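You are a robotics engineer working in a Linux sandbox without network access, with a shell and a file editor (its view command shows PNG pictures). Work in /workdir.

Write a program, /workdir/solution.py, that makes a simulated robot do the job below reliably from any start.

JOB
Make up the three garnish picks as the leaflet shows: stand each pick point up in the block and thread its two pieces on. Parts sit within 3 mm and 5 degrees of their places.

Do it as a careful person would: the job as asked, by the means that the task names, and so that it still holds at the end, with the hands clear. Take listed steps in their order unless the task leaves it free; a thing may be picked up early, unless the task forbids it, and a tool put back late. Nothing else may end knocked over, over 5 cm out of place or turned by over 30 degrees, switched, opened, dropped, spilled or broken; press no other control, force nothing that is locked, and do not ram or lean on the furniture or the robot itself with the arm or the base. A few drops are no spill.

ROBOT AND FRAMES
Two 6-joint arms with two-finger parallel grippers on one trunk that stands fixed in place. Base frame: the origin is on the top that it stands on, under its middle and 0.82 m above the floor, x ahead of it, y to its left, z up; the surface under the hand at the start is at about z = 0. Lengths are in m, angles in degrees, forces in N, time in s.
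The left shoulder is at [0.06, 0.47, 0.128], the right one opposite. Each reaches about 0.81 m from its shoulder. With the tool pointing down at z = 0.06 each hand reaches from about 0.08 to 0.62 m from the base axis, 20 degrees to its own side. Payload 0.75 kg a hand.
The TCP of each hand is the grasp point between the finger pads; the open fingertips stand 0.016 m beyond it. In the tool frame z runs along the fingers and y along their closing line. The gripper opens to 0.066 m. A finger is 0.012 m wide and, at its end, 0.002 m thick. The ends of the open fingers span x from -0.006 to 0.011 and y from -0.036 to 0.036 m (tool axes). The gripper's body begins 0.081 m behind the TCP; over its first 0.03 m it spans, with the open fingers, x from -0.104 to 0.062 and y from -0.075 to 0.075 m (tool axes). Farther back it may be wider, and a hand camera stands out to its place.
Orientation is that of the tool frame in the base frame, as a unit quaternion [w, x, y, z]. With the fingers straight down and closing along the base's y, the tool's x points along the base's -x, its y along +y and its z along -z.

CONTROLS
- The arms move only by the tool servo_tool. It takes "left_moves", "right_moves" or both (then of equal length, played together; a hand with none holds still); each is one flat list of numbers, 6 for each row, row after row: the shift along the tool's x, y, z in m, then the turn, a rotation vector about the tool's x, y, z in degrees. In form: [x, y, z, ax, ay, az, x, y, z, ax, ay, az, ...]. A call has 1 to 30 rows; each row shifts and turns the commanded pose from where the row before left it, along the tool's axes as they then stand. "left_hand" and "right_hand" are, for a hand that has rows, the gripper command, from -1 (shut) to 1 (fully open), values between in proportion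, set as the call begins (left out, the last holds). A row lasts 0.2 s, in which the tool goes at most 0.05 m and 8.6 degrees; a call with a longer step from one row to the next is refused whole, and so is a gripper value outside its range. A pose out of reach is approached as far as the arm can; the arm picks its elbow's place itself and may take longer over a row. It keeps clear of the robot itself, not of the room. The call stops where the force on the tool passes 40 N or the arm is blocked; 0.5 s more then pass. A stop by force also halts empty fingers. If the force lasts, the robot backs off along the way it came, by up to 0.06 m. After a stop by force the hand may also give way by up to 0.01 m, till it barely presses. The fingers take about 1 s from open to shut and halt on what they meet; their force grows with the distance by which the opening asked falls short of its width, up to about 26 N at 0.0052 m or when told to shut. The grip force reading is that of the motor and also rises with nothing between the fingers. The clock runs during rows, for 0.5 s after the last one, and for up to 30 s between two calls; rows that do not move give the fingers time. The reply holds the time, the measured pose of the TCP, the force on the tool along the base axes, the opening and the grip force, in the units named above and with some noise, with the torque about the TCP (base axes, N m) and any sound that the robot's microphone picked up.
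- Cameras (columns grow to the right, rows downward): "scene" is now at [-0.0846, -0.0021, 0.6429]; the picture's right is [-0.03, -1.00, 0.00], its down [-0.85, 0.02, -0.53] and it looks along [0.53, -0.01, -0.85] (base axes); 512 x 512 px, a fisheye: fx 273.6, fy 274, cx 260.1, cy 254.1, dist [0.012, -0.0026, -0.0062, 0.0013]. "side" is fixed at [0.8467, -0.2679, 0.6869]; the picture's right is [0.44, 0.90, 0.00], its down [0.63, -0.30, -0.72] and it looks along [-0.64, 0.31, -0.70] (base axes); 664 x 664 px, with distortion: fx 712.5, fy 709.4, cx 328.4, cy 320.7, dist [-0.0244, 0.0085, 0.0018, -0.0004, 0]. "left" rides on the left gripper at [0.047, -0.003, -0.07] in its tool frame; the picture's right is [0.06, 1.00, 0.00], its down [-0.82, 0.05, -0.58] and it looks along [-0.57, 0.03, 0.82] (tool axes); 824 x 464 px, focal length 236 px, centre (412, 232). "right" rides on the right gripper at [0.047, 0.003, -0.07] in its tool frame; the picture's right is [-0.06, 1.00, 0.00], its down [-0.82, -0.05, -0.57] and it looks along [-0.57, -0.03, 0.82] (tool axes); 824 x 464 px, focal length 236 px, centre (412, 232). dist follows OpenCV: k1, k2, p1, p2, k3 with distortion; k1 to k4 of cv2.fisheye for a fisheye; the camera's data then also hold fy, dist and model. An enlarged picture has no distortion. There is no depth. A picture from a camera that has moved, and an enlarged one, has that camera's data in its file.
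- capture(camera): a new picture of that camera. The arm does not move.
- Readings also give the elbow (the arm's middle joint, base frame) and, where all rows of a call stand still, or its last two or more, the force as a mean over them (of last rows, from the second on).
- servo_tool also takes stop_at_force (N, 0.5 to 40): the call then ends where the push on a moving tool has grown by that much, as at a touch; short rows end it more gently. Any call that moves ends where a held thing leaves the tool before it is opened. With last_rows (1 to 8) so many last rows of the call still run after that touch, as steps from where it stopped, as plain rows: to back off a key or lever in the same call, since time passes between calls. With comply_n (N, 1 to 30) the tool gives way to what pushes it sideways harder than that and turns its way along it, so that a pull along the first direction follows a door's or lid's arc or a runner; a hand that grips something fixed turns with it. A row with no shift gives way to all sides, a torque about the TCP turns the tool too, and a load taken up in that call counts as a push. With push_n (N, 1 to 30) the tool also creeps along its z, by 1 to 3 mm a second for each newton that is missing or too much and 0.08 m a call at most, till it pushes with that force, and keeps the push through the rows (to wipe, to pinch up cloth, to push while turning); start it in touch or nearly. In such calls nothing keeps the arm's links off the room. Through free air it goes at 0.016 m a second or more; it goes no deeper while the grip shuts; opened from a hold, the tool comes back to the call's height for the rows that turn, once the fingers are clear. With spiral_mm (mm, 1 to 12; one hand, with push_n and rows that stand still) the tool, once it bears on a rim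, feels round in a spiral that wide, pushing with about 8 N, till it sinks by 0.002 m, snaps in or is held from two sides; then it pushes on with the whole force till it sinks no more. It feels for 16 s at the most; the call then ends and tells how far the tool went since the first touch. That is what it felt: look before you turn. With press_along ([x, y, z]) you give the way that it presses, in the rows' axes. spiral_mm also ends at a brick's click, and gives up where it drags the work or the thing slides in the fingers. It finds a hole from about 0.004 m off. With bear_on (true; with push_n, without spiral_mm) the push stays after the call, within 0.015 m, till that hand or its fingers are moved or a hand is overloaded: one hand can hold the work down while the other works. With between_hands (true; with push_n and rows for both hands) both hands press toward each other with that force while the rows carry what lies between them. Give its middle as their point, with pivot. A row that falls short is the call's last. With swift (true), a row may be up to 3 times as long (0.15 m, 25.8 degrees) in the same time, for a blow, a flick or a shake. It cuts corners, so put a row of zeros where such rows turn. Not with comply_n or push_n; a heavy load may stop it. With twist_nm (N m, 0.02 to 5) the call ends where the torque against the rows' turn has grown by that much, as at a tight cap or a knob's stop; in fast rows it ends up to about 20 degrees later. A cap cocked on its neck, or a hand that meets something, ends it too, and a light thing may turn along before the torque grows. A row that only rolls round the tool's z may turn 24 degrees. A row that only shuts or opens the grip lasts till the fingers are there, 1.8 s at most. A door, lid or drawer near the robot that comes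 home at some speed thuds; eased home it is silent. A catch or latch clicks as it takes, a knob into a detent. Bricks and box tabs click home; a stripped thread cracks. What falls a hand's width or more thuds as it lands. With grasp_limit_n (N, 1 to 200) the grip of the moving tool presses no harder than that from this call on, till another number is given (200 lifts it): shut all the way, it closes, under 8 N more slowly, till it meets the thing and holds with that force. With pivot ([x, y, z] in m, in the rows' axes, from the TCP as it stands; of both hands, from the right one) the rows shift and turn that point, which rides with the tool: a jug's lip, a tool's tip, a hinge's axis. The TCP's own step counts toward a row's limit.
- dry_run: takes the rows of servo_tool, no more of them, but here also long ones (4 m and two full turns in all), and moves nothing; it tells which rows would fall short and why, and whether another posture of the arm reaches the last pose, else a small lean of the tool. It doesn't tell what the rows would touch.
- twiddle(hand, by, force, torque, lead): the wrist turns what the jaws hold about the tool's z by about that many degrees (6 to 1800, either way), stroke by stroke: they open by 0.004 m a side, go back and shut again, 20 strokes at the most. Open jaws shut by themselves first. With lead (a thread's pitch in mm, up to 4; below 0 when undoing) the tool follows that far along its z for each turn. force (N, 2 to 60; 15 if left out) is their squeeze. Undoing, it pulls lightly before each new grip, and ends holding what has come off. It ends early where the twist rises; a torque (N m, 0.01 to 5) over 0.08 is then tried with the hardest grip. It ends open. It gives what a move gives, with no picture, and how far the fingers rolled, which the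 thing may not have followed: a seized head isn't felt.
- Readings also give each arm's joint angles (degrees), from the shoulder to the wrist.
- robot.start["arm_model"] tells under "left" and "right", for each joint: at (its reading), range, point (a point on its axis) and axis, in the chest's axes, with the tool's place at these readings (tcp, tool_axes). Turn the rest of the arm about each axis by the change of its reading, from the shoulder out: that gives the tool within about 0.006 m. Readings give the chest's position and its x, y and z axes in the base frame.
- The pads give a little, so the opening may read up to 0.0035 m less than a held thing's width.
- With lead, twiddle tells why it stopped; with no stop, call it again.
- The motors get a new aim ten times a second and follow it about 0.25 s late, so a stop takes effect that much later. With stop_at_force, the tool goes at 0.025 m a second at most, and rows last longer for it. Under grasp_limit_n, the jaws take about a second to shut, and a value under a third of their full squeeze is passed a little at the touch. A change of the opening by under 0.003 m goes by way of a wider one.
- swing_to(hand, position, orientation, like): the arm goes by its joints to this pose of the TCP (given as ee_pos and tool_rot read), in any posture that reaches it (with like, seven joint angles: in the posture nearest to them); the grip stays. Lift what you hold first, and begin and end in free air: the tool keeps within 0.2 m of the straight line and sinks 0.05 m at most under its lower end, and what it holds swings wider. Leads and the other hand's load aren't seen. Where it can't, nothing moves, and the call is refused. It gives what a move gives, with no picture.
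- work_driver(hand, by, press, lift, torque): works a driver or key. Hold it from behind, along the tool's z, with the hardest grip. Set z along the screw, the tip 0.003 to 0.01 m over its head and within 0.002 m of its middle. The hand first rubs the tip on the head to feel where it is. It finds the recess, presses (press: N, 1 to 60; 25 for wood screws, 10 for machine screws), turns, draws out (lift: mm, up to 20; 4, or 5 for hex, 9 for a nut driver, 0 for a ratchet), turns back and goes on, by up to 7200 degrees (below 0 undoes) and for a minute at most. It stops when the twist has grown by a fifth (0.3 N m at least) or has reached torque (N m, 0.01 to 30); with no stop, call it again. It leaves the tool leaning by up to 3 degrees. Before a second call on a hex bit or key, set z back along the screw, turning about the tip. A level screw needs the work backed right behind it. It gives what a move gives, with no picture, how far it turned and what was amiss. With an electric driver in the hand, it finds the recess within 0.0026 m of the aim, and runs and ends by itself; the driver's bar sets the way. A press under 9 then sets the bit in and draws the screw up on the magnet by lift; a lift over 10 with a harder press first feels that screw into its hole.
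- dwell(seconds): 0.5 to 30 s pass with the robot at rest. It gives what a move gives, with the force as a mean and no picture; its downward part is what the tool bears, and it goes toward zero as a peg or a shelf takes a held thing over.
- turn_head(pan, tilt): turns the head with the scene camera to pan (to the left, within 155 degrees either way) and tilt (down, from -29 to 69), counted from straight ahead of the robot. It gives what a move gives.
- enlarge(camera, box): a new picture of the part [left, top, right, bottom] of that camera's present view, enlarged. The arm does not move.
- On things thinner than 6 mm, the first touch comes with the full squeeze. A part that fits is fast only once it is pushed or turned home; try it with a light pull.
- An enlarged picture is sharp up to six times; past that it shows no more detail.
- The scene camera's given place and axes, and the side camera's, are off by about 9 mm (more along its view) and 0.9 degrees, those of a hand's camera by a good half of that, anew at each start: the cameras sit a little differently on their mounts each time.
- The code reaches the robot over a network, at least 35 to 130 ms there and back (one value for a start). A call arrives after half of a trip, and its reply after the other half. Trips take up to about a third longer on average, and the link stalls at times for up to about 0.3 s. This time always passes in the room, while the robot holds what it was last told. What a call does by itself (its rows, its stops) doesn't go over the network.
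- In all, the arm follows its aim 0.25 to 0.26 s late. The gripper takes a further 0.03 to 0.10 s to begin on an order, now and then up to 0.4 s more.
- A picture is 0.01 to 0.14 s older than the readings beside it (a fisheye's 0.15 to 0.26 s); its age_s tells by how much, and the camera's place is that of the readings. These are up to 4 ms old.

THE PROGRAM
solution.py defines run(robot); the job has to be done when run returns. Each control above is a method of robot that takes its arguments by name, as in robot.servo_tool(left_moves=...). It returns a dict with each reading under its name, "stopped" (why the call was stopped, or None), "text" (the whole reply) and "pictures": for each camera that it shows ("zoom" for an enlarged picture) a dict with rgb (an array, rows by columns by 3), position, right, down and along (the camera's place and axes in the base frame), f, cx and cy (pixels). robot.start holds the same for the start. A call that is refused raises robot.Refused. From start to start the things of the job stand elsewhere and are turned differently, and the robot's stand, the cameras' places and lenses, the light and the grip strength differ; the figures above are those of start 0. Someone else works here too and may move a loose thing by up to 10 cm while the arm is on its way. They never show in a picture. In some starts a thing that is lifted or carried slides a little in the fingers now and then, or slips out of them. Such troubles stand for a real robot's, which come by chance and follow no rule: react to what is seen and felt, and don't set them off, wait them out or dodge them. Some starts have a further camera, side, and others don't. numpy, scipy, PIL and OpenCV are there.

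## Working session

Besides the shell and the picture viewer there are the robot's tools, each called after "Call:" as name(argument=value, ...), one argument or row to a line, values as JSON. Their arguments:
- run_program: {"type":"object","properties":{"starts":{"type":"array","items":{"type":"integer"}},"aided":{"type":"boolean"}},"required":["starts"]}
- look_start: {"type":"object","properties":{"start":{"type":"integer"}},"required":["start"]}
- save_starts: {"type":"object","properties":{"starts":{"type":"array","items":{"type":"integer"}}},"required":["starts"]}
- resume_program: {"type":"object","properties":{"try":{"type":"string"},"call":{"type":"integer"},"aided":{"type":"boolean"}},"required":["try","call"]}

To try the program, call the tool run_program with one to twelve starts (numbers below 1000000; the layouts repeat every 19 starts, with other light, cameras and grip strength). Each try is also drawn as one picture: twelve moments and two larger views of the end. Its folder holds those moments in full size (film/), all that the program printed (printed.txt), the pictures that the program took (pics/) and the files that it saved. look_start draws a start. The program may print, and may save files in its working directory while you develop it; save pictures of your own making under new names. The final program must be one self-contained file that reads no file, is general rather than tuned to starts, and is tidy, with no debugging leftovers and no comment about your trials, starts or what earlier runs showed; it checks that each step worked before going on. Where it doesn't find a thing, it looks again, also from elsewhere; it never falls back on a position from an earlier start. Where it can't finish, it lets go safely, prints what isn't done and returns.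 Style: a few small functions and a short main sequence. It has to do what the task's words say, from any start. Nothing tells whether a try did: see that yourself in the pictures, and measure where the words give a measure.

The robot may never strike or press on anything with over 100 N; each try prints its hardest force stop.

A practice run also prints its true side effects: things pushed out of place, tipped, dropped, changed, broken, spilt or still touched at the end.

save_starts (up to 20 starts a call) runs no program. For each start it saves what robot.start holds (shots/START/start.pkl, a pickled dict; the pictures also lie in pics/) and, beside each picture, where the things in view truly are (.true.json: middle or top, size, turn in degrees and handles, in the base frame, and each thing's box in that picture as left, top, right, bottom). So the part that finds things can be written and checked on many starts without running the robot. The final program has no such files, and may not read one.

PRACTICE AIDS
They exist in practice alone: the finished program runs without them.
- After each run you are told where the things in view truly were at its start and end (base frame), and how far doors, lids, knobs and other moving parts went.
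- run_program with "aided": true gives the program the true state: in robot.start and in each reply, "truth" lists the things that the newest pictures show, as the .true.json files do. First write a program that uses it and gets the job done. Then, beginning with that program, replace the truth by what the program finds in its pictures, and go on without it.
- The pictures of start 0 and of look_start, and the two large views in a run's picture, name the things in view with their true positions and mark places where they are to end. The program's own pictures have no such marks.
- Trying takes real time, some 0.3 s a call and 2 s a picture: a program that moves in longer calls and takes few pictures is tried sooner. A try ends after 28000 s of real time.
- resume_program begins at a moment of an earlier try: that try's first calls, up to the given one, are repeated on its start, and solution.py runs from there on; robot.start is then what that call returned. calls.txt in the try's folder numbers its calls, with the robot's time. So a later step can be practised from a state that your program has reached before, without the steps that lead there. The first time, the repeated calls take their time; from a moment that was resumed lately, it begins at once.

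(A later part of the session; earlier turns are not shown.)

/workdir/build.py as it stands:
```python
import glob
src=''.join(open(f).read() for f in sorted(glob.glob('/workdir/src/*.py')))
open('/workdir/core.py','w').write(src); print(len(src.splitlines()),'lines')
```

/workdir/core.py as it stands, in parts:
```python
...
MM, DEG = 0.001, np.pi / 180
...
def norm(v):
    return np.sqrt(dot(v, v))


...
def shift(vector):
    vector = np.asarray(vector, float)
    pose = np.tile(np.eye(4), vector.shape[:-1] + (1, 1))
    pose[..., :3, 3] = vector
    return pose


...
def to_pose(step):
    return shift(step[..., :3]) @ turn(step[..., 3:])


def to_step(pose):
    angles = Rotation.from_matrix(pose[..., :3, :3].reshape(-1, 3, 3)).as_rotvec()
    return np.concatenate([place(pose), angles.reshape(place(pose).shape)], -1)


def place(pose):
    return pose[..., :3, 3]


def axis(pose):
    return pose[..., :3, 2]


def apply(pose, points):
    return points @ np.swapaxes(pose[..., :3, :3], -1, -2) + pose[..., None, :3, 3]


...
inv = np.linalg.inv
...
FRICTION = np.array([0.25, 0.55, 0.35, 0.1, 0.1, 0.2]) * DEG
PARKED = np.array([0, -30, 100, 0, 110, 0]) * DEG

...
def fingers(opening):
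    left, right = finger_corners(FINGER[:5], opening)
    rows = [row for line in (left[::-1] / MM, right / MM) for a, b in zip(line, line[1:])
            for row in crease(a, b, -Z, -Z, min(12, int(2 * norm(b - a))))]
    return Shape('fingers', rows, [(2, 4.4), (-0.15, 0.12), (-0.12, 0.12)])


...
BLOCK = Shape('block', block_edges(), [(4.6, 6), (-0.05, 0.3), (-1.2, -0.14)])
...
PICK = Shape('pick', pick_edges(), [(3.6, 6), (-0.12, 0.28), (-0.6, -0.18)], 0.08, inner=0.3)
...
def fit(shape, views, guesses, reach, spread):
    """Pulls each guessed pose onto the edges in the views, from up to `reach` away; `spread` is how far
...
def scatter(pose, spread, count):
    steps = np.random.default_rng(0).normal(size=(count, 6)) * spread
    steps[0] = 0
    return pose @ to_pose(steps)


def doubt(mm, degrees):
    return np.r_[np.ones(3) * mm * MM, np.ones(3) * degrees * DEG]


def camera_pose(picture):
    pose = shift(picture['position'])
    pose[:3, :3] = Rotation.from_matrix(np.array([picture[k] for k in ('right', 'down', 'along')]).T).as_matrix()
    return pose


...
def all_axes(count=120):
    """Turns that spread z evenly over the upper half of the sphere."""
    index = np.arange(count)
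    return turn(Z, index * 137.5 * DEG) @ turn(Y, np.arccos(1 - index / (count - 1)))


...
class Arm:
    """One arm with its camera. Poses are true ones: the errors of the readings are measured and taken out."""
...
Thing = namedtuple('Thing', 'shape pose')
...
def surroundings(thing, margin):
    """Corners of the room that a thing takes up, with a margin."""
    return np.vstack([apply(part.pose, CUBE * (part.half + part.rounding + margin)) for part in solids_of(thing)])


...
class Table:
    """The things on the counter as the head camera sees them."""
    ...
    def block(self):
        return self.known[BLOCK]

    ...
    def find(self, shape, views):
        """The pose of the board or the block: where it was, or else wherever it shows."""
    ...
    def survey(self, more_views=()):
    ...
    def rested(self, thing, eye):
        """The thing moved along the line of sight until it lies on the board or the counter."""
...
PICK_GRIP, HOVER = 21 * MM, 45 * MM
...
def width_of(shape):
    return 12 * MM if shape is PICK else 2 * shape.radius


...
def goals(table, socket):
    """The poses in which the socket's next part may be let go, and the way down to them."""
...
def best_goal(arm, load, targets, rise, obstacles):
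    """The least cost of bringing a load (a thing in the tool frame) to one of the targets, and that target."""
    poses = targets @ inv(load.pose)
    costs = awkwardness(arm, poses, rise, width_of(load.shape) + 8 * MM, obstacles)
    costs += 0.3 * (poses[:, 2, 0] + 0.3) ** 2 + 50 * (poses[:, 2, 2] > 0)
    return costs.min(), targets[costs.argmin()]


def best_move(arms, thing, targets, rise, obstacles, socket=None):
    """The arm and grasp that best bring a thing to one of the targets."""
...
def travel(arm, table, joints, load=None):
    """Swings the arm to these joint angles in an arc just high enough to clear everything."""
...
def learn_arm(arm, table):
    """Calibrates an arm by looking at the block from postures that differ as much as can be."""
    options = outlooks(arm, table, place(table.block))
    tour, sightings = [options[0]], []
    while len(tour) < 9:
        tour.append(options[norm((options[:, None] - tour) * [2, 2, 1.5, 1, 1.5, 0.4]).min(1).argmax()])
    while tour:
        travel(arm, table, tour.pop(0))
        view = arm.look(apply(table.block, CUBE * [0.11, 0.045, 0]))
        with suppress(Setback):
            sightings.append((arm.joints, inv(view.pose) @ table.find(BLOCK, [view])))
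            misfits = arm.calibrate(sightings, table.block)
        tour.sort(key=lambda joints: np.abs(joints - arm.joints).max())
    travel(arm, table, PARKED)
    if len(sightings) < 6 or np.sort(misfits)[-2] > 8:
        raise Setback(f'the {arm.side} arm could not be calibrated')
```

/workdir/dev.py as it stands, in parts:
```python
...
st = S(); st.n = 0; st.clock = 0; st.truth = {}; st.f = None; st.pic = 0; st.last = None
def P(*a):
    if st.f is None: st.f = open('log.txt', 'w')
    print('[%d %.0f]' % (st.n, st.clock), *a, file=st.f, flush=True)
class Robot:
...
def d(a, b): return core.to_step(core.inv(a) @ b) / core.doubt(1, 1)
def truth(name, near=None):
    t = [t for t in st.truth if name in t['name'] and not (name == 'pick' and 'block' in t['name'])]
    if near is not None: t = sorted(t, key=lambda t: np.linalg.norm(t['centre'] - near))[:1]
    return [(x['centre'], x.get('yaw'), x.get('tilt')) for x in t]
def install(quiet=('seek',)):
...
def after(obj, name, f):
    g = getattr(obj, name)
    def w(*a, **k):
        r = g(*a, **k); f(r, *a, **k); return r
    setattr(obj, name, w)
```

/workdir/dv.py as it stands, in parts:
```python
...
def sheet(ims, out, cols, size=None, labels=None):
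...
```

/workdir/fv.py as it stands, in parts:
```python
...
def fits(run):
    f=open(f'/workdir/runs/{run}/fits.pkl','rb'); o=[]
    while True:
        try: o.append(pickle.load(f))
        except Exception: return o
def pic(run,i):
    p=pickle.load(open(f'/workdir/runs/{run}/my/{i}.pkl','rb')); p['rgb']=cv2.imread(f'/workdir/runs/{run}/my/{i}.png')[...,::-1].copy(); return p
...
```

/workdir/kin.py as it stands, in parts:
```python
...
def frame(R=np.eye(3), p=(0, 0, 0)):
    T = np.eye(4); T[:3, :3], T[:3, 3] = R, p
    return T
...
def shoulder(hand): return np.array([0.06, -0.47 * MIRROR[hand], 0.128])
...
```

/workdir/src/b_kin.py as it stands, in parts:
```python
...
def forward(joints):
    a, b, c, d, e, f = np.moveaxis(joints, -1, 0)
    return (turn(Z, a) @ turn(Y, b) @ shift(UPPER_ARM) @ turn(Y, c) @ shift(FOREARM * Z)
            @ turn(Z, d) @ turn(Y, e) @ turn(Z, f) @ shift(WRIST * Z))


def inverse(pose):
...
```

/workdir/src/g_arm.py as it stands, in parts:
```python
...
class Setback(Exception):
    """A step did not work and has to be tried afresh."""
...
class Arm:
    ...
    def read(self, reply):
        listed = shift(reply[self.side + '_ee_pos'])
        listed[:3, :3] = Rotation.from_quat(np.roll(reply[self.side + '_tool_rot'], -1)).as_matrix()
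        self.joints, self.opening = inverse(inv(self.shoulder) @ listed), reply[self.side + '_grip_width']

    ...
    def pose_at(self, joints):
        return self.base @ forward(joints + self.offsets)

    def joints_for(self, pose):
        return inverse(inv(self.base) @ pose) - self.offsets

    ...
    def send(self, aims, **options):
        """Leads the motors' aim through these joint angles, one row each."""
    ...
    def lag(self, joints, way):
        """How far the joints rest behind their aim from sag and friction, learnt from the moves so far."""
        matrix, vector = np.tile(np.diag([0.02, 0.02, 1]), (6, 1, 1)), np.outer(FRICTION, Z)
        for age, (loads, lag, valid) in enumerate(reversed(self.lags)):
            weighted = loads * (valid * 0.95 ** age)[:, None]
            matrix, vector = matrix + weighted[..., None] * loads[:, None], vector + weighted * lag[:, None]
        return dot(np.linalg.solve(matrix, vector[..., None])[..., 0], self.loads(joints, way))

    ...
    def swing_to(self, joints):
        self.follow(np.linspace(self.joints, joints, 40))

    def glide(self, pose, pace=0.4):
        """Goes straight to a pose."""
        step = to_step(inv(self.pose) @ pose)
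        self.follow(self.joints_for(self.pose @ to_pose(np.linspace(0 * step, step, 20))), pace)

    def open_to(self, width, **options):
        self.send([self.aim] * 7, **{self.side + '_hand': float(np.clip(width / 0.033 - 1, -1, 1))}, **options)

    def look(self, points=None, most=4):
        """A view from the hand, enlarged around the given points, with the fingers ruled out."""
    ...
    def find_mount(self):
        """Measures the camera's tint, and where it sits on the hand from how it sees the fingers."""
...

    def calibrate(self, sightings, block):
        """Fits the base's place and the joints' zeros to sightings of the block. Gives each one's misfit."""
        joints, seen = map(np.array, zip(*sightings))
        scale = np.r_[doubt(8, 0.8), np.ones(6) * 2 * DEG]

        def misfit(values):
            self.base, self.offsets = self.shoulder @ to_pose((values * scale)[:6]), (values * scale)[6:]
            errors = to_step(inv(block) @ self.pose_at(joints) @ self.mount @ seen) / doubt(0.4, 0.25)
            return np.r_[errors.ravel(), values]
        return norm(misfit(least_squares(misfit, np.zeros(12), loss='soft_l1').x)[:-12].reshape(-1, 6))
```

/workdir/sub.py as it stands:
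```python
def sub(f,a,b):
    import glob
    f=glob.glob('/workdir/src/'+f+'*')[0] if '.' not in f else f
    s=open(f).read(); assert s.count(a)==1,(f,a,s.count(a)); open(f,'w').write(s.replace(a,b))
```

```bash
cd /workdir && for s in 0 1 2 12; do f=runs/012_start$s/log.txt; grep -v "fit#\|cal" $f | cut -c1-120; grep "learn_arm" $f | awk '{printf "%s ",$6}'; echo; grep cal $f | sed -n '9p;$p'; done
```

```text
[20 14] block [310.41   4.1   46.18] [ 0.01 -0.03 57.3 ] [([0.31, 0.02, 0.028], -90.0, 0)]
[20 14] pick [240.11 235.53  16.  ] 89.99999999999999 [([0.287, 0.25, 0.016], -90.0, 90)]
[20 14] pick [239.5  193.72  16.  ] 89.99999999999999 [([0.287, 0.208, 0.016], -90.0, 90)]
[20 14] pick [238.74 151.72  16.  ] 89.99999999999999 [([0.287, 0.166, 0.016], -90.0, 90)]
[20 14] green olive [180.6  -13.44  13.1 ] 0.47237951178436055 [([0.181, 0.0, 0.013], -146.0, 0)]
[20 14] green olive [167.3  142.    10.21] 87.61453530066807 [([0.165, 0.155, 0.009], -41.0, 90)]
[20 14] black olive [ 162.9  -193.15   12.  ] 1.133175979763211 [([0.167, -0.18, 0.012], 93.0, 0)]
[20 14] cherry [154.25  46.4   10.  ] 2.369307432501733 [([0.153, 0.059, 0.01], 21.0, 180)]
[20 14] cherry [ 309.6  -295.41   10.  ] 2.750845418991634 [([0.316, -0.279, 0.01], 8.0, 0)]
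[20 14] onion [ 213.93 -201.64   19.75] 1.7627058695200675 [([0.218, -0.187, 0.02], 152.0, 0)]
[64 153] cpu 14.170341776
0.91 0.94 0.91 0.82 0.78 0.83 0.76 0.76 0.89 0.44 0.87 0.97 0.96 0.83 0.68 0.94 0.79 0.95 0.78 
[40 80] cal [2.37 1.94 1.51 3.74 2.82 2.89 3.87 3.26 4.22] [18.3  -8.29 -1.28 -0.1  -0.35 -0.13] [-0.89  0.28 -0.09 -1.18  1.99  0.35]
[63 147] cal [0.99 0.8  2.45 1.18 1.02 2.45 1.27 1.53 1.59] [-4.95 -9.79 -0.99 -0.08  0.39 -0.05] [-0.35 -0.26 -0.27 -1.87  1.58 -0.11]
[20 13] block [153.76 138.37  41.87] [-8.27 -0.67 56.69] [([0.155, 0.141, 0.023], 94.0, 8)]
[20 13] pick [244.97 261.46  16.  ] 89.99999999999999 [([0.295, 0.263, 0.016], -91.0, 90)]
[20 13] pick [244.15 219.42  16.  ] 89.99999999999999 [([0.294, 0.221, 0.016], -91.0, 90)]
[20 13] pick [243.15 177.17  16.  ] 89.99999999999999 [([0.294, 0.179, 0.016], -91.0, 90)]
[20 13] green olive [204.19 -56.11  23.1 ] 1.385551290090162 [([0.203, -0.053, 0.023], 127.0, 0)]
[20 13] green olive [327.24 -83.56  23.1 ] 1.2887540533987216 [([0.326, -0.081, 0.023], -59.0, 0)]
[20 13] black olive [312.48   9.3   21.99] 3.472046739249861 [([0.311, 0.012, 0.022], 75.0, 0)]
[20 13] cherry [300.16 127.1   20.  ] 0.7234689386995032 [([0.299, 0.13, 0.02], -50.0, 0)]
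[20 13] cherry [ 318.17 -231.35   10.05] 13.30961494737048 [([0.317, -0.228, 0.011], -22.0, 11)]
[20 13] onion [247.34  56.7   19.75] 3.7477856436910106 [([0.245, 0.059, 0.02], 157.0, 0)]
[64 148] cpu 14.140831293
0.84 0.96 0.88 0.92 0.93 0.63 0.92 0.93 0.89 0.10 0.78 0.83 0.80 0.75 0.64 0.58 0.78 0.70 0.60 
[40 79] cal [2.15 0.94 0.77 1.23 0.95 1.02 1.32 1.04 1.15] [ 2.91 -2.    0.71 -0.11 -0.5   0.02] [ 0.15  0.42  0.01 -1.48  0.3   1.01]
[62 140] cal [3.77 2.57 4.74 1.59 2.51 2.89 2.47 1.88 3.6 ] [13.43 -2.23 -0.51 -0.8  -0.33  0.17] [ 1.2  -0.53  0.18 -2.48  1.4  -1.02]
[20 13] block [320.59  28.45  47.22] [-0.08  0.06 57.3 ] [([0.317, 0.029, 0.028], -89.0, 0)]
[20 13] pick [243.29 257.63  16.  ] 89.99999999999999 [([0.29, 0.258, 0.016], -89.0, 90)]
[20 13] pick [244.56 173.63  16.  ] 89.99999999999999 [([0.292, 0.174, 0.016], -89.0, 90)]
[20 13] pick [244.19 215.82  16.  ] 89.99999999999999 [([0.291, 0.216, 0.016], -89.0, 90)]
[20 13] green olive [223.15 -31.89  23.1 ] 1.3385712314634666 [([0.22, -0.032, 0.023], 20.0, 0)]
[20 13] green olive [151.65   9.68  13.1 ] 1.3890061743833202 [([0.148, 0.009, 0.013], 91.0, 0)]
[20 13] black olive [ 223.17 -168.22   21.99] 4.209633249909609 [([0.22, -0.169, 0.022], -69.0, 0)]
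[20 13] cherry [230.08 114.56  20.  ] 1.1100611633242496 [([0.226, 0.114, 0.02], 60.0, 0)]
[20 13] cherry [ 150.42 -138.39   10.  ] 2.1584877770761635 [([0.148, -0.139, 0.01], -15.0, 0)]
[20 13] onion [ 311.96 -258.42    9.75] 3.287647124458819 [([0.31, -0.258, 0.01], -145.0, 0)]
[65 154] cpu 13.973941748
0.84 0.72 0.83 0.87 0.83 0.78 0.88 0.89 0.85 0.38 0.70 0.70 0.69 0.82 0.89 0.72 0.70 0.68 0.90 
[41 82] cal [1.41 2.22 1.86 1.48 1.14 1.76 1.63 1.34 0.93] [ 8.27  3.69 -1.19 -0.23 -0.45  0.08] [ 0.51  0.27 -0.19 -3.25  0.97 -3.82]
[64 147] cal [6.58 3.92 1.96 2.52 3.65 7.03 7.14 7.05 2.46] [ 7.07  1.69  2.76 -0.34 -0.02 -0.01] [-0.04  0.09  0.07 -0.77  2.01 -0.9 ]
[20 14] block [ 277.93 -287.29   36.73] [-0.06  0.09 57.3 ] [([0.272, -0.282, 0.018], -6.0, 0)]
[20 14] pick [270.97 157.59  16.  ] 89.99999999999999 [([0.316, 0.161, 0.016], -92.0, 90)]
[20 14] pick [272.37 199.55  16.  ] 89.99999999999999 [([0.318, 0.203, 0.016], -92.0, 90)]
[20 14] pick [273.94 241.5   16.  ] 89.99999999999999 [([0.32, 0.245, 0.016], -92.0, 90)]
[20 14] green olive [156.86 -37.35  12.96] 12.802231593030355 [([0.151, -0.032, 0.013], -95.0, 0)]
[20 14] green olive [ 252.72 -117.31   23.09] 2.4711930807681677 [([0.246, -0.112, 0.023], 163.0, 0)]
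[20 14] black olive [ 144.11 -113.52   11.8 ] 17.541954657301005 [([0.136, -0.108, 0.012], -161.0, 0)]
[20 14] cherry [272.77 102.43  20.  ] 0.6362337502401404 [([0.267, 0.108, 0.02], 46.0, 0)]
[20 14] cherry [151.96 148.66  10.01] 6.611302963244177 [([0.147, 0.154, 0.01], -90.0, 0)]
[20 14] onion [268.7  -68.9   19.75] 0.18693163713398206 [([0.262, -0.063, 0.02], 98.0, 0)]
[64 140] cpu 12.76080926
0.96 0.92 0.91 0.93 0.93 0.93 0.94 0.90 0.94 0.56 0.67 0.64 0.70 0.57 0.69 0.66 0.61 0.74 
[40 69] cal [2.41 2.02 1.8  1.37 1.25 5.29 5.62 2.09 6.41] [ 5.83 -6.58  0.96  0.27 -0.23 -0.09] [-0.55 -0.07  0.26  1.87 -0.79 -1.41]
[62 132] cal [5.96 0.72 1.08 1.03 1.28 1.07 1.56 0.66 1.78] [ 4.98 -5.06 -0.2  -0.29  0.13  0.11] [ 0.73 -0.02 -0.4  -1.49  0.02  0.98]
```

```bash
cd /workdir && cat > t11.py <<'E'
from fv import *
def load(run):
    arms,t,tr,n=pickle.load(open(f'runs/{run}/state.pkl','rb')); F=fits(run); out=[]
    for ad in arms:
        a=Arm.__new__(Arm); vars(a).update(ad); out.append((a,[]))
    for i,(name,who,metas,g,ar,k,r) in enumerate(F):
        if 'learn_arm' in who and r[1]>.5:
            p=pic(run,metas[0][0]); a,S=out[0] if np.allclose(metas[0][2],out[0][0].cast) else out[1]
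            S.append((inverse(inv(a.shoulder)@camera_pose(p)@inv(a.listed_mount)),inv(metas[0][1])@r[0],i))
    return out,t,tr
if __name__=='__main__':
  for s in sys.argv[1:]:
    out,t,tr=load(s); block=t['known']['block']
    for a,S in out:
        J=np.array([x[0] for x in S]); seen=np.array([x[1] for x in S])
        print(s,a.side,'mount',to_step(inv(a.listed_mount)@a.mount)/doubt(1,1))
        for ms in (1e-3,1):
            scale=np.r_[doubt(8,.8),np.ones(6)*2*DEG,doubt(3,.5)*ms]
            def f(v):
                w=v*scale; e=to_step(inv(block)@a.shoulder@to_pose(w[:6])@forward(J+w[6:12])@a.mount@to_pose(w[12:])@seen)/doubt(.4,.25); return np.r_[e.ravel(),v]
            v=least_squares(f,np.zeros(18),loss='soft_l1').x; e=f(v)[:-18].reshape(-1,6)
            print('   ',norm(e),(v*scale)[12:]/doubt(1,1),np.sqrt((e**2).mean(0))*np.r_[[.4]*3,[.25]*3])
E
python t11.py 012_start{0,1,2,12}; grep -h find_mount runs/012_*/log.txt
```

```text
012_start0 left mount [ 0.49 -0.75 -8.29 -0.08  0.13 -0.14]
    [2.37 1.94 1.51 3.74 2.82 2.89 3.87 3.26 4.22] [-0. -0. -0.  0. -0. -0.] [0.78 0.69 0.59 0.13 0.1  0.06]
    [1.01 0.53 0.98 0.88 0.67 1.13 0.69 0.64 0.59] [ 0.09 -1.09 -0.57 -0.02 -0.1  -0.05] [0.15 0.09 0.13 0.14 0.04 0.05]
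012_start0 right mount [  3.54  -5.53 -13.05  -0.09  -0.25  -0.24]
    [0.99 0.8  2.45 1.18 1.02 2.45 1.27 1.53 1.59] [ 0. -0. -0.  0.  0.  0.] [0.21 0.34 0.2  0.22 0.13 0.12]
    [0.6  0.73 1.5  0.49 0.59 1.79 0.51 0.47 0.58] [-0.53  0.19  0.33  0.1   0.17  0.12] [0.17 0.2  0.2  0.09 0.03 0.05]
012_start1 left mount [-0.05 -1.79  6.22  0.05 -0.29  0.09]
    [2.14 0.94 0.77 1.23 0.95 1.02 1.32 1.04 1.15] [-0.  0.  0. -0. -0. -0.] [0.23 0.19 0.17 0.19 0.07 0.09]
    [0.8  0.58 0.78 0.35 0.34 0.32 0.52 0.46 0.55] [ 0.86  0.28  0.51  0.06 -0.21 -0.08] [0.11 0.08 0.12 0.07 0.03 0.02]
012_start1 right mount [-6.84  0.52  4.   -0.48 -0.28  0.18]
    [3.77 2.57 4.74 1.59 2.51 2.89 2.47 1.88 3.6 ] [ 0. -0. -0.  0.  0.  0.] [0.75 0.79 0.41 0.13 0.12 0.12]
    [0.4  0.75 1.02 0.81 0.47 0.51 0.53 0.52 0.88] [-0.1  -0.57 -0.6   0.06  0.21  0.04] [0.14 0.11 0.11 0.07 0.08 0.04]
012_start2 left mount [-7.69 -3.27 -3.24  0.12  0.41 -0.03]
    [1.41 2.22 1.86 1.48 1.14 1.75 1.63 1.34 0.93] [ 0. -0. -0.  0.  0.  0.] [0.35 0.32 0.21 0.18 0.1  0.06]
    [0.74 0.7  0.83 0.78 0.55 0.9  0.88 0.6  0.47] [ 0.53  0.05  0.2   0.13  0.01 -0.15] [0.09 0.1  0.14 0.11 0.08 0.03]
012_start2 right mount [ 4.04  3.82 -7.88  0.06 -0.11 -0.14]
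    [6.58 3.92 1.96 2.52 3.65 7.03 7.13 7.05 2.46] [ 0. -0. -0.  0.  0.  0.] [1.13 1.29 1.   0.23 0.15 0.17]
    [0.55 1.84 0.28 0.48 0.87 0.66 0.9  0.6  0.74] [ 0.03 -0.73 -0.98  0.15  0.26  0.09] [0.14 0.11 0.22 0.1  0.06 0.04]
012_start12 left mount [-3.88  0.07  1.54 -0.12  0.6   0.03]
    [2.41 2.02 1.8  1.37 1.25 5.29 5.62 2.09 6.41] [ 0. -0. -0.  0.  0.  0.] [0.73 0.91 0.88 0.07 0.07 0.08]
    [0.38 0.54 0.47 1.04 1.07 0.39 0.53 0.52 0.58] [ 0.5  -1.41 -0.13  0.09 -0.06 -0.13] [0.17 0.16 0.11 0.03 0.02 0.03]
012_start12 right mount [ 5.7   3.64 -0.87 -0.63 -0.11  0.08]
    [5.96 0.72 1.08 1.03 1.28 1.07 1.56 0.66 1.78] [ 0. -0. -0.  0.  0.  0.] [0.2  0.17 0.29 0.49 0.12 0.11]
    [4.88 0.71 1.18 1.11 0.76 1.02 1.16 0.47 1.4 ] [-0.59 -0.39 -0.34 -0.08  0.1   0.15] [0.17 0.15 0.26 0.41 0.06 0.03]
[2 5]   fit#0 find_mount<run fingers 0.97 [-5.31 -0.38  6.41  0.03  0.08  0.19]
[4 10]   fit#1 find_mount<run fingers 0.97 [-11.7   -3.83   7.6   -0.35   0.06   0.05]
[2 4]   fit#0 find_mount<run fingers 0.89 [ 2.09  0.3  -6.15 -0.18 -0.04 -0.24]
[4 10]   fit#1 find_mount<run fingers 0.96 [ 2.9   7.42 -2.62 -0.16  0.48 -0.31]
[2 6]   fit#0 find_mount<run fingers 0.96 [ 1.24  2.93 -1.09  0.52  0.09  0.32]
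[4 10]   fit#1 find_mount<run fingers 0.91 [ 3.62 -5.33  3.3  -0.08  0.63 -0.13]
[2 5]   fit#0 find_mount<run fingers 0.96 [-4.28  7.34  0.69  0.31 -0.13  0.26]
[4 10]   fit#1 find_mount<run fingers 0.76 [-1.27 -3.91  8.61 -0.17 -0.07  0.05]
```

```bash
cd /workdir && python - <<'E'
from sub import sub
s=open('src/g_arm.py').read()
i=s.index('    def calibrate')
s=s[:i]+'''    def calibrate(self, sightings, block, mount):
        """Fits the base, the joints' zeros and the camera's mount to sightings of the block. Gives their misfits."""
        joints, seen = map(np.array, zip(*sightings))
        scale = np.r_[doubt(8, 0.8), np.ones(6) * 2 * DEG, doubt(1, 0.2)]

        def misfit(values):
            base, self.offsets, camera = (values * scale).reshape(3, 6)
            self.base, self.mount = self.shoulder @ to_pose(base), mount @ to_pose(camera)
            errors = to_step(inv(block) @ self.pose_at(joints) @ self.mount @ seen) / doubt(0.3, 0.2)
            return np.r_[errors.ravel(), values]
        return norm(misfit(least_squares(misfit, np.zeros(18), loss='soft_l1').x)[:-18].reshape(-1, 6))
'''
open('src/g_arm.py','w').write(s)
sub('i_','tour, sightings = [options[0]], []','tour, sightings, mount = [options[0]], [], arm.mount')
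sub('i_','arm.calibrate(sightings, table.block)','arm.calibrate(sightings, table.block, mount)')
sub('g_','''    def open_to(''','''    def settle(self, pose, within, point=0 * Z):
        """Nudges the joints through their friction until a point of the tool is that close to its place."""
        goal, trim, before = self.joints_for(pose), 0, 0
        for attempt in range(12):
            if norm(place((self.pose - pose) @ shift(point))) < within * (1 + attempt / 10):
                return
            way = np.tanh((goal - self.joints) / (0.04 * DEG))
            trim, before = np.where(way * before > 0, trim + 0.8 * (goal - self.joints), 0), way
            aim = goal + self.lag(goal, 0.85 * way) + trim.clip(-DEG, DEG)
            self.send([aim + WAKE] + [aim] * 5)
        raise Setback(f'the {self.side} hand does not come to its place')

    def open_to(''')
sub('b_','PARKED =','WAKE = np.array([0, 0, 0, 0, 0, 2]) * DEG  # A roll that makes the motors heed a very small change of aim.\nPARKED =')
E
cat > src/j_skill.py <<'E'


# ---- Skills ----

def sight(arm, thing, spread, least=0.35):
    """A close look from the hand at a thing that should be about here."""
    guesses = scatter(thing.pose, spread * 0.7, 48)
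    if spread[3] > 15 * DEG and thing.shape is not PICK:
        guesses = np.concatenate([guesses[:12], shift(place(guesses)) @ all_axes(48)])
    view = arm.look(surroundings(thing, 12 * MM))
    pose, share = fit(thing.shape, [view], guesses, 3 * MM, spread)
    if share < least:
        raise Setback(f'the {thing.shape.name} is not where it should be')
    return Thing(thing.shape, pose)


def in_hand(arm, load):
    """Measures how the load sits in the fingers."""
    if abs(arm.opening + 2 * MM - width_of(load.shape)) > 4 * MM:
        raise Setback(f'the {load.shape.name} is not in the hand')
    seen = sight(arm, Thing(load.shape, arm.pose @ load.pose), doubt(2, 6))
    return Thing(load.shape, inv(arm.pose) @ seen.pose)


def fetch(table, move, targets, rise):
    """Takes hold of a thing and lifts it. Gives it in the tool frame."""
    arm, thing, grasp, obstacles = move.arm, move.thing, move.grasp, table.obstacles(but=move.thing)
    arm.open_to(width_of(thing.shape) + 14 * MM)
    travel(arm, table, arm.joints_for(shift(HOVER * Z) @ grasp))
    thing = table.rested(sight(arm, thing, doubt(3, 4 if thing.shape is PICK else 20)), place(arm.pose @ arm.mount))
    grasp = best_move([arm], thing, targets, rise, obstacles).grasp
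    arm.glide(shift(28 * MM * Z) @ grasp)
    arm.settle(shift(28 * MM * Z) @ grasp, 2 * MM)
    arm.glide(shift(2 * MM * Z) @ grasp, 0.2)
    arm.settle(grasp, 0.8 * MM)
    load = Thing(thing.shape, inv(arm.pose) @ thing.pose)
    load.pose[1, 3] = 0
    arm.open_to(0, grasp_limit_n=15)
    table.loose = [other for other in table.loose if other is not move.thing]
    arm.glide(shift(HOVER * Z) @ grasp)
    return in_hand(arm, load)
E
python build.py
cat >> dev.py <<'E'
# checkpoints
import copyreg
def _shape(n): return [s for s in vars(core).values() if isinstance(s, core.Shape) and s.name == n][0]
def _rob(): return st.robot
for c in (core.Shape, core.Piece): copyreg.pickle(c, lambda s: (_shape, (s.name,)))
copyreg.pickle(Robot, lambda r: (_rob, ()))
def save(tag, *obj): pickle.dump((st.n, st.truth, obj), open('ck_%d.pkl' % st.n, 'wb')); P('CHECKPOINT', tag)
def restore(robot, path):
    st.robot = robot; st.n, st.truth, obj = pickle.load(open('/workdir/runs/' + path, 'rb')); return obj
def startno(): return int(os.getcwd().split('start')[-1].split('_')[0])
def side(robot, point, size=110, cam=None):
    """zoom of the side camera about a point"""
    try:
        if not hasattr(st, 'side'): st.side = robot.capture(camera='side')['pictures']['side']
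    except robot.Refused: st.side = None
    if st.side is None: return
    l = core.apply(core.inv(core.camera_pose(st.side)), point[None])[0]; u = l[:2] / l[2] * st.side['f'] + [st.side['cx'], st.side['cy']]
    u = np.clip(u, size / 2, 664 - size / 2)
    robot.enlarge(camera='side', box=[int(x) for x in (*(u - size / 2), *(u + size / 2))]); P('side pic', st.n)
E
cat > solution.py <<'E'
import sys; sys.path.insert(0,'/workdir')
import dev, core; from dev import P,st,d,truth
dev.install()
from core import *
import pickle,time
dev.after(Arm,'calibrate',lambda r,a,*k: len(r)>7 and P('cal',r,d(a.shoulder,a.base),a.offsets/DEG))
dev.after(Arm,'settle',lambda r,a,p,*k: P('settle',(place(a.pose)-place(p))*1e3,d(p,a.pose)[3:]))
dev.after(Arm,'glide',lambda r,a,p,*k: P('glide',(place(a.pose)-place(p))*1e3,d(p,a.pose)[3:]))
dev.after(Arm,'open_to',lambda r,a,w,**k: P('open',w,a.opening,st.last[a.side+'_finger_force']))
def run(robot):
    robot=dev.Robot(robot)
    arms=[Arm(robot,h) for h in ('left','right')]
    for a in arms: a.swing_to(PARKED); a.find_mount()
    table=Table(robot); table.survey()
    for a in arms: learn_arm(a,table)
    table.survey()
    dev.save('cal',arms,table)
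    moves=[best_move(arms,t,*goals(table,s),table.obstacles(t),s) for t in table.loose if t.shape is PICK for s in range(3)]
    for m in moves: P(m.cost,m.arm.side,m.socket,place(m.thing.pose))
    m=min(moves,key=lambda m:m.cost); arm=m.arm; tg,rise=goals(table,m.socket)
    load=fetch(table,m,tg,rise); P('load',d(inv(m.grasp)@m.thing.pose,load.pose))
    c,target=best_goal(arm,load,tg,rise,table.obstacles())
    travel(arm,table,arm.joints_for(shift(rise)@target@inv(load.pose)),load)
    l2=in_hand(arm,load); P('load',d(load.pose,l2.pose))
    table.find(BLOCK,[arm.look()])
    dev.save('hover',arms,table,arm,l2,target,m.socket)
    dev.side(robot,place(arm.pose))
E
cat > pv.py <<'E'
"""pv.py RUN n... : montage of program pictures"""
from dv import *
ims=[];lab=[];H=400
for a in sys.argv[1:]:
    if 'start' in a: run=a; continue
    if a[:2]=='-s': H=int(a[2:]); continue
    i=cv2.imread(f'/workdir/runs/{run}/my/{a}.png')[...,::-1]; ims.append(cv2.resize(i,None,fx=H/i.shape[0],fy=H/i.shape[0],interpolation=cv2.INTER_AREA)); lab.append(run[9:]+':'+a)
sheet(ims,'v/m.png',min(len(ims),max(1,1650//max(i.shape[1] for i in ims))),labels=lab)
E
```

```text
816 lines
```

Call:
run_program(
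  starts=[0,3],
  aided=true,
)

```text
start 0: the program ran to its end; ended at 196 s after 92 calls; force stops 0; side effects: gp pick2 is still touched; picture: runs/013_start0/film.png
truly, at the start (base frame, m): pick block middle [0.31, 0.02, 0.028], turned -90.0 degrees; bamboo pick middle [0.287, 0.166, 0.016], turned -90.0 degrees; green olive middle [0.181, 0.0, 0.013], turned -146.0 degrees; black olive middle [0.167, -0.18, 0.012], turned 93.0 degrees; bamboo pick middle [0.287, 0.208, 0.016], turned -90.0 degrees; pitted cherry middle [0.316, -0.279, 0.01], turned 8.0 degrees; pitted cherry middle [0.153, 0.059, 0.01], turned 21.0 degrees; bamboo pick middle [0.287, 0.25, 0.016], turned -90.0 degrees; pearl onion middle [0.218, -0.187, 0.02], turned 152.0 degrees; green olive middle [0.165, 0.155, 0.009], turned -41.0 degrees; teal garnish board middle [0.29, 0.02, 0.005], turned -90.0 degrees; garnish leaflet middle [0.65, -0.08, 0.133], turned -97.0 degrees; top tool unit drawer middle [0.18, -0.022, -0.128], slid to 0.0 (shut 0.0, open 0.475)
truly, at the end (base frame, m): pick block middle [0.31, 0.02, 0.028], turned -90.0 degrees; bamboo pick middle [0.287, 0.166, 0.016], turned -90.0 degrees; green olive middle [0.181, 0.0, 0.013], turned -146.0 degrees; black olive middle [0.167, -0.18, 0.012], turned 93.0 degrees; bamboo pick middle [0.287, 0.208, 0.016], turned -90.0 degrees; pitted cherry middle [0.316, -0.279, 0.01], turned 8.0 degrees; pitted cherry middle [0.153, 0.059, 0.01], turned 21.0 degrees; bamboo pick middle [0.315, 0.092, 0.124], turned -89.0 degrees; pearl onion middle [0.218, -0.187, 0.02], turned 152.0 degrees; green olive middle [0.165, 0.155, 0.009], turned -41.0 degrees; teal garnish board middle [0.29, 0.02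, 0.005], turned -90.0 degrees; tumbler middle [0.245, -0.49, 0.046], turned -90.0 degrees; top tool unit drawer middle [0.18, -0.022, -0.128], slid to 0.0 (shut 0.0, open 0.475); coaster middle [0.26, -0.61, 0.003], turned -90.0 degrees; garnish leaflet middle [0.65, -0.08, 0.133], turned -97.0 degrees; coaster middle [0.25, -0.74, 0.003], turned -70.0 degrees
truly, parts that move: top tool unit drawer slides from 0 (shut) to 475 (open) mm: 0 at the start, 0 to 0 on the way, 0 at the end; soda button slides from 0 (shut) to 4 (open) mm: -0 at the start, -0 to -0 on the way, -0 at the end

start 3: the program ran to its end; ended at 195 s after 94 calls; force stops 0; side effects: gp pick2 is still touched; picture: runs/013_start3/film.png
truly, at the start (base frame, m): pick block middle [0.259, 0.041, 0.027], turned -7.0 degrees; bamboo pick middle [0.287, 0.166, 0.016], turned -90.0 degrees; green olive middle [0.208, -0.059, 0.023], turned -162.0 degrees; black olive middle [0.14, -0.144, 0.012], turned -169.0 degrees; bamboo pick middle [0.287, 0.208, 0.016], turned -90.0 degrees; pitted cherry middle [0.31, -0.09, 0.02], turned -167.0 degrees; pitted cherry middle [0.177, -0.117, 0.01], turned -94.0 degrees; bamboo pick middle [0.287, 0.25, 0.016], turned -90.0 degrees; pearl onion middle [0.151, -0.1, 0.01], turned 1.0 degrees; green olive middle [0.165, -0.218, 0.013], turned -108.0 degrees; teal garnish board middle [0.29, 0.02, 0.005], turned -90.0 degrees; garnish leaflet middle [0.572, -0.046, 0.133], turned -73.0 degrees; tumbler middle [0.245, -0.49, 0.046], turned -90.0 degrees; top tool unit drawer middle [0.18, -0.022, -0.128], slid to 0.0 (shut 0.0, open 0.475)
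truly, at the end (base frame, m): pick block middle [0.259, 0.041, 0.027], turned -7.0 degrees; bamboo pick middle [0.287, 0.166, 0.016], turned -90.0 degrees; green olive middle [0.208, -0.059, 0.023], turned -162.0 degrees; black olive middle [0.14, -0.144, 0.012], turned -169.0 degrees; bamboo pick middle [0.287, 0.208, 0.016], turned -90.0 degrees; pitted cherry middle [0.31, -0.09, 0.02], turned -167.0 degrees; pitted cherry middle [0.177, -0.117, 0.01], turned -94.0 degrees; bamboo pick middle [0.26, 0.05, 0.125], turned 172.0 degrees; pearl onion middle [0.151, -0.1, 0.01], turned 1.0 degrees; green olive middle [0.165, -0.218, 0.013], turned -108.0 degrees; teal garnish board middle [0.29, 0.02, 0.005], turned -90.0 degrees; top tool unit drawer middle [0.18, -0.022, -0.128], slid to 0.0 (shut 0.0, open 0.475); tumbler middle [0.245, -0.49, 0.046], turned -90.0 degrees; garnish leaflet middle [0.572, -0.046, 0.133], turned -73.0 degrees; coaster middle [0.26, -0.61, 0.003], turned -90.0 degrees; second tool unit drawer middle [0.18, -0.022, -0.263], slid to 0.0 (shut 0.0, open 0.475)
truly, parts that move: top tool unit drawer slides from 0 (shut) to 475 (open) mm: 0 at the start, 0 to 0 on the way, 0 at the end; soda button slides from 0 (shut) to 4 (open) mm: -0 at the start, -0 to -0 on the way, -0 at the end; second tool unit drawer slides from 0 (shut) to 475 (open) mm: 0 at the start, 0 to 0 on the way, 0 at the end
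```

```bash
cd /workdir && for s in 0 3; do sed -n '/CHECKPOINT cal/,$p' runs/013_start$s/log.txt; done
```

```text
[72 154] CHECKPOINT cal
[72 154] 0.0881423750423071 left 0 [0.24 0.24 0.02]
[72 154] 0.0881423750423071 left 1 [0.24 0.24 0.02]
[72 154] 0.0881423750423071 left 2 [0.24 0.24 0.02]
[72 154] 2.1628138798975636 left 0 [0.24 0.15 0.02]
[72 154] 2.1628138798975636 left 1 [0.24 0.15 0.02]
[72 154] 2.1628138798975636 left 2 [0.24 0.15 0.02]
[72 154] 0.09015670670258538 left 0 [0.24 0.19 0.02]
[72 154] 0.09015670670258538 left 1 [0.24 0.19 0.02]
[72 154] 0.09015670670258538 left 2 [0.24 0.19 0.02]
[73 161] open 0.026000000000000002 0.0257 0.2
[75 165]   fit#46 sight<fetch pick 0.51 [ 3.69  0.29  0.79  0.33 -0.49 -0.49]
[76 168] glide [-2.22  1.48 -1.19] [-0.43  0.56 -0.3 ]
[78 171] settle [-1.08  0.36 -1.93] [-0.07  0.05 -0.28]
[79 174] glide [-2.83  1.46 -2.37] [-0.24  0.3  -0.09]
[84 183] settle [ 0.46 -0.66  0.48] [ 0.11 -0.43  0.56]
[85 186] open 0 0.0111 13.8
[86 188] glide [-3.75  2.13 -3.46] [-0.47  0.67 -0.26]
[87 188]   fit#47 sight<in_hand pick 0.79 [ 0.48 -0.37 -0.17 -0.11  3.97 -1.43]
[87 188] load [ 0.37 -0.29 -0.62 -0.36  4.39 -1.01]
[89 195]   fit#48 sight<in_hand pick 0.76 [ 2.65  0.14 -0.72  0.27 -3.45  3.03]
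[89 195] load [ 3.08  0.39 -1.3   0.28 -3.52  3.11]
[90 195]   fit#49 find<run block 0.62 [ 0.45 -0.15  0.37  0.4  -0.07  0.16]
[90 195] CHECKPOINT hover
[92 195] side pic 92
[72 151] CHECKPOINT cal
[72 151] 0.8265024362142687 left 0 [0.24 0.17 0.02]
[72 151] 0.8156853442169736 left 1 [0.24 0.17 0.02]
[72 151] 0.8156853442169736 left 2 [0.24 0.17 0.02]
[72 151] 0.10961713045608253 left 0 [0.24 0.21 0.02]
[72 151] 0.09880003845878746 left 1 [0.24 0.21 0.02]
[72 151] 0.09880003845878745 left 2 [0.24 0.21 0.02]
[72 151] 0.10918366361286613 left 0 [0.24 0.25 0.02]
[72 151] 0.098366571615571 left 1 [0.24 0.25 0.02]
[72 151] 0.09836657161557102 left 2 [0.24 0.25 0.02]
[73 157] open 0.026000000000000002 0.0262 0.0
[75 162]   fit#46 sight<fetch pick 0.56 [ 3.58  0.38 -0.22  0.08 -0.54 -0.56]
[76 164] glide [-1.74  2.56 -1.56] [-0.42  0.48 -0.42]
[80 171] settle [-1.27 -1.1  -0.01] [-0.08  0.13  0.3 ]
[81 174] glide [-3.09 -1.92 -0.28] [ 0.07  0.55 -0.02]
[85 181] settle [-0.5   0.08  0.13] [-0.1  -0.05  0.08]
[86 184] open 0 0.0113 13.0
[87 186] glide [-3.87  0.18 -1.89] [-0.23  0.54 -0.22]
[88 186]   fit#47 sight<in_hand pick 0.77 [ 2.47 -0.76 -0.58 -0.16 -1.12  1.15]
[88 186] load [ 2.65 -0.81  0.21 -0.29 -1.    0.95]
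[91 194]   fit#48 sight<in_hand pick 0.74 [ 0.72  0.83 -0.39 -0.09  0.74 -2.19]
[91 194] load [-0.31 -0.2   0.15  0.01  0.66 -2.2 ]
[92 194]   fit#49 find<run block 0.72 [ 0.33 -1.14  0.32 -0.18 -0.06 -0.16]
[92 194] CHECKPOINT hover
[94 194] side pic 94
```

```bash
cd /workdir && python fv.py -f -s820 013_start0 46 47 48 49 013_start3 47 48; cp v/m.png v/m2.png; python pv.py -s500 013_start0 92 013_start3 94
```

```text
(no output)
```

View /workdir/v/m2.png

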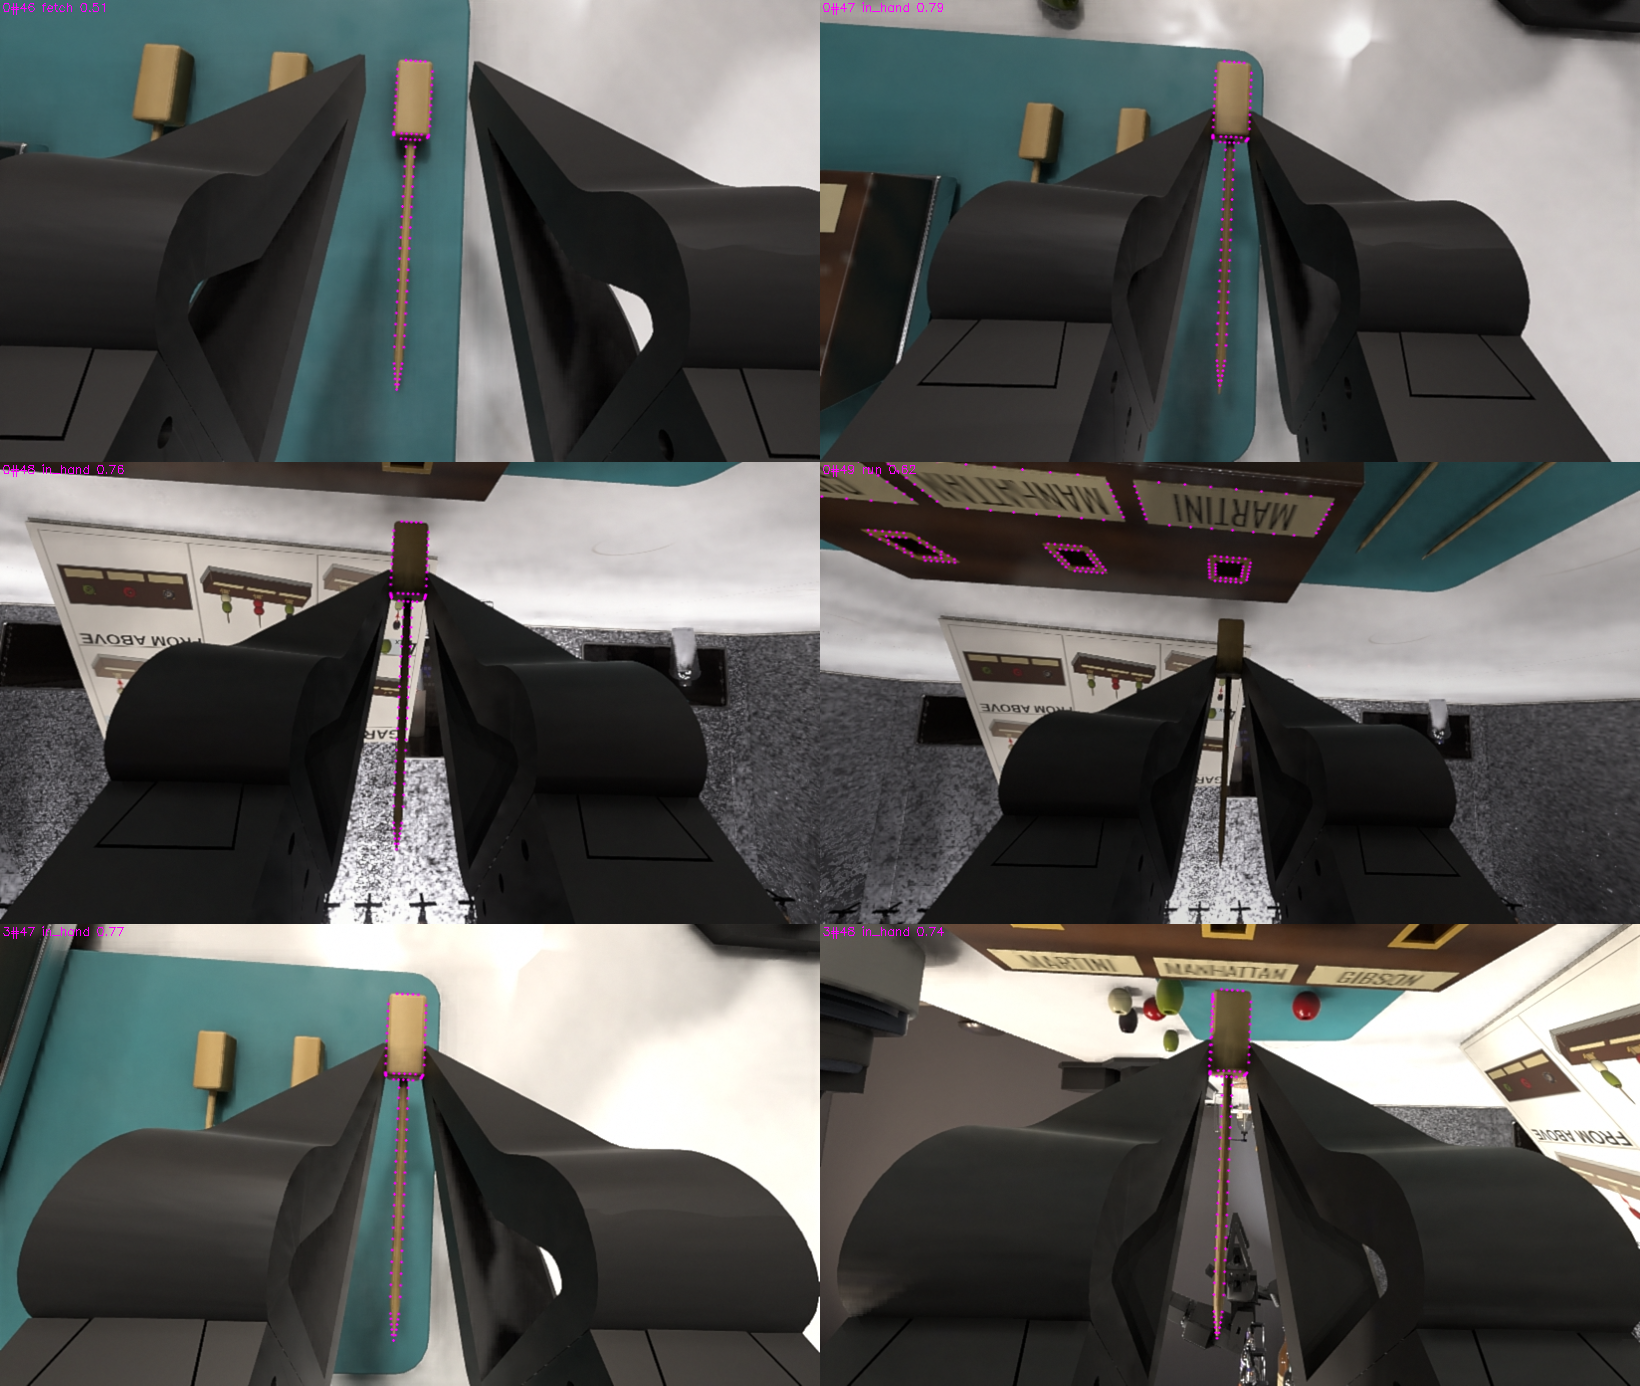

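View /workdir/v/m.png

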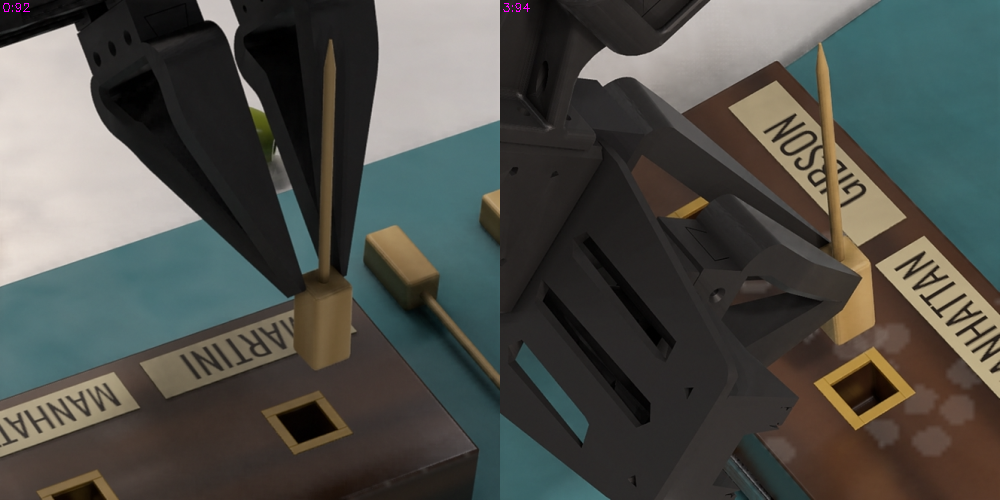

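```bash
cd /workdir && head -8 solution.py > hdr.py && cat hdr.py > solution.py && cat >> solution.py <<'E'
def resync(arm):
    p=arm.shoulder@forward(arm.aim); j=arm.joints
    r=arm.robot.swing_to(hand=arm.side,position=place(p).tolist(),orientation=np.roll(Rotation.from_matrix(p[:3,:3]).as_quat(),1).tolist())
    arm.read(r); P('resync',(arm.joints-j)/DEG,(arm.aim-arm.joints)/DEG,arm.lag(arm.joints,0)/DEG,r['text'][:200])
def run(robot):
    robot=dev.Robot(robot)
    arms,table,arm,load,target,socket=dev.restore(robot,'013_start0/ck_90.pkl')
    resync(arm); resync(arm)
    arm.open_to(0,grasp_limit_n=200)
    rim=target@shift(13*MM*Z)
    for off in [(0,0),(3,0),(-3,2)]:
        load=in_hand(arm,load)
        g=rim@shift(np.r_[off,2]*MM)@inv(load.pose)
        arm.glide(shift(4*MM*Z)@g); arm.settle(g,1*MM,place(load.pose))
        dev.side(robot,place(rim)+.02*Z)
        r=robot.servo_tool(left_moves=[0]*12,push_n=3,spiral_mm=5,press_along=(-axis(load.pose)).tolist()); arm.read(r); P(r['text']); P('pick in rim',d(rim,arm.pose@load.pose),truth('pick',place(rim)),truth('block'))
        dev.side(robot,place(rim)+.02*Z); arm.look(place(rim)[None],3)
        arm.aim=arm.joints+arm.lag(arm.joints,0)
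        arm.glide(shift(40*MM*Z)@arm.pose); resync(arm)
E
```

```text
(no output)
```

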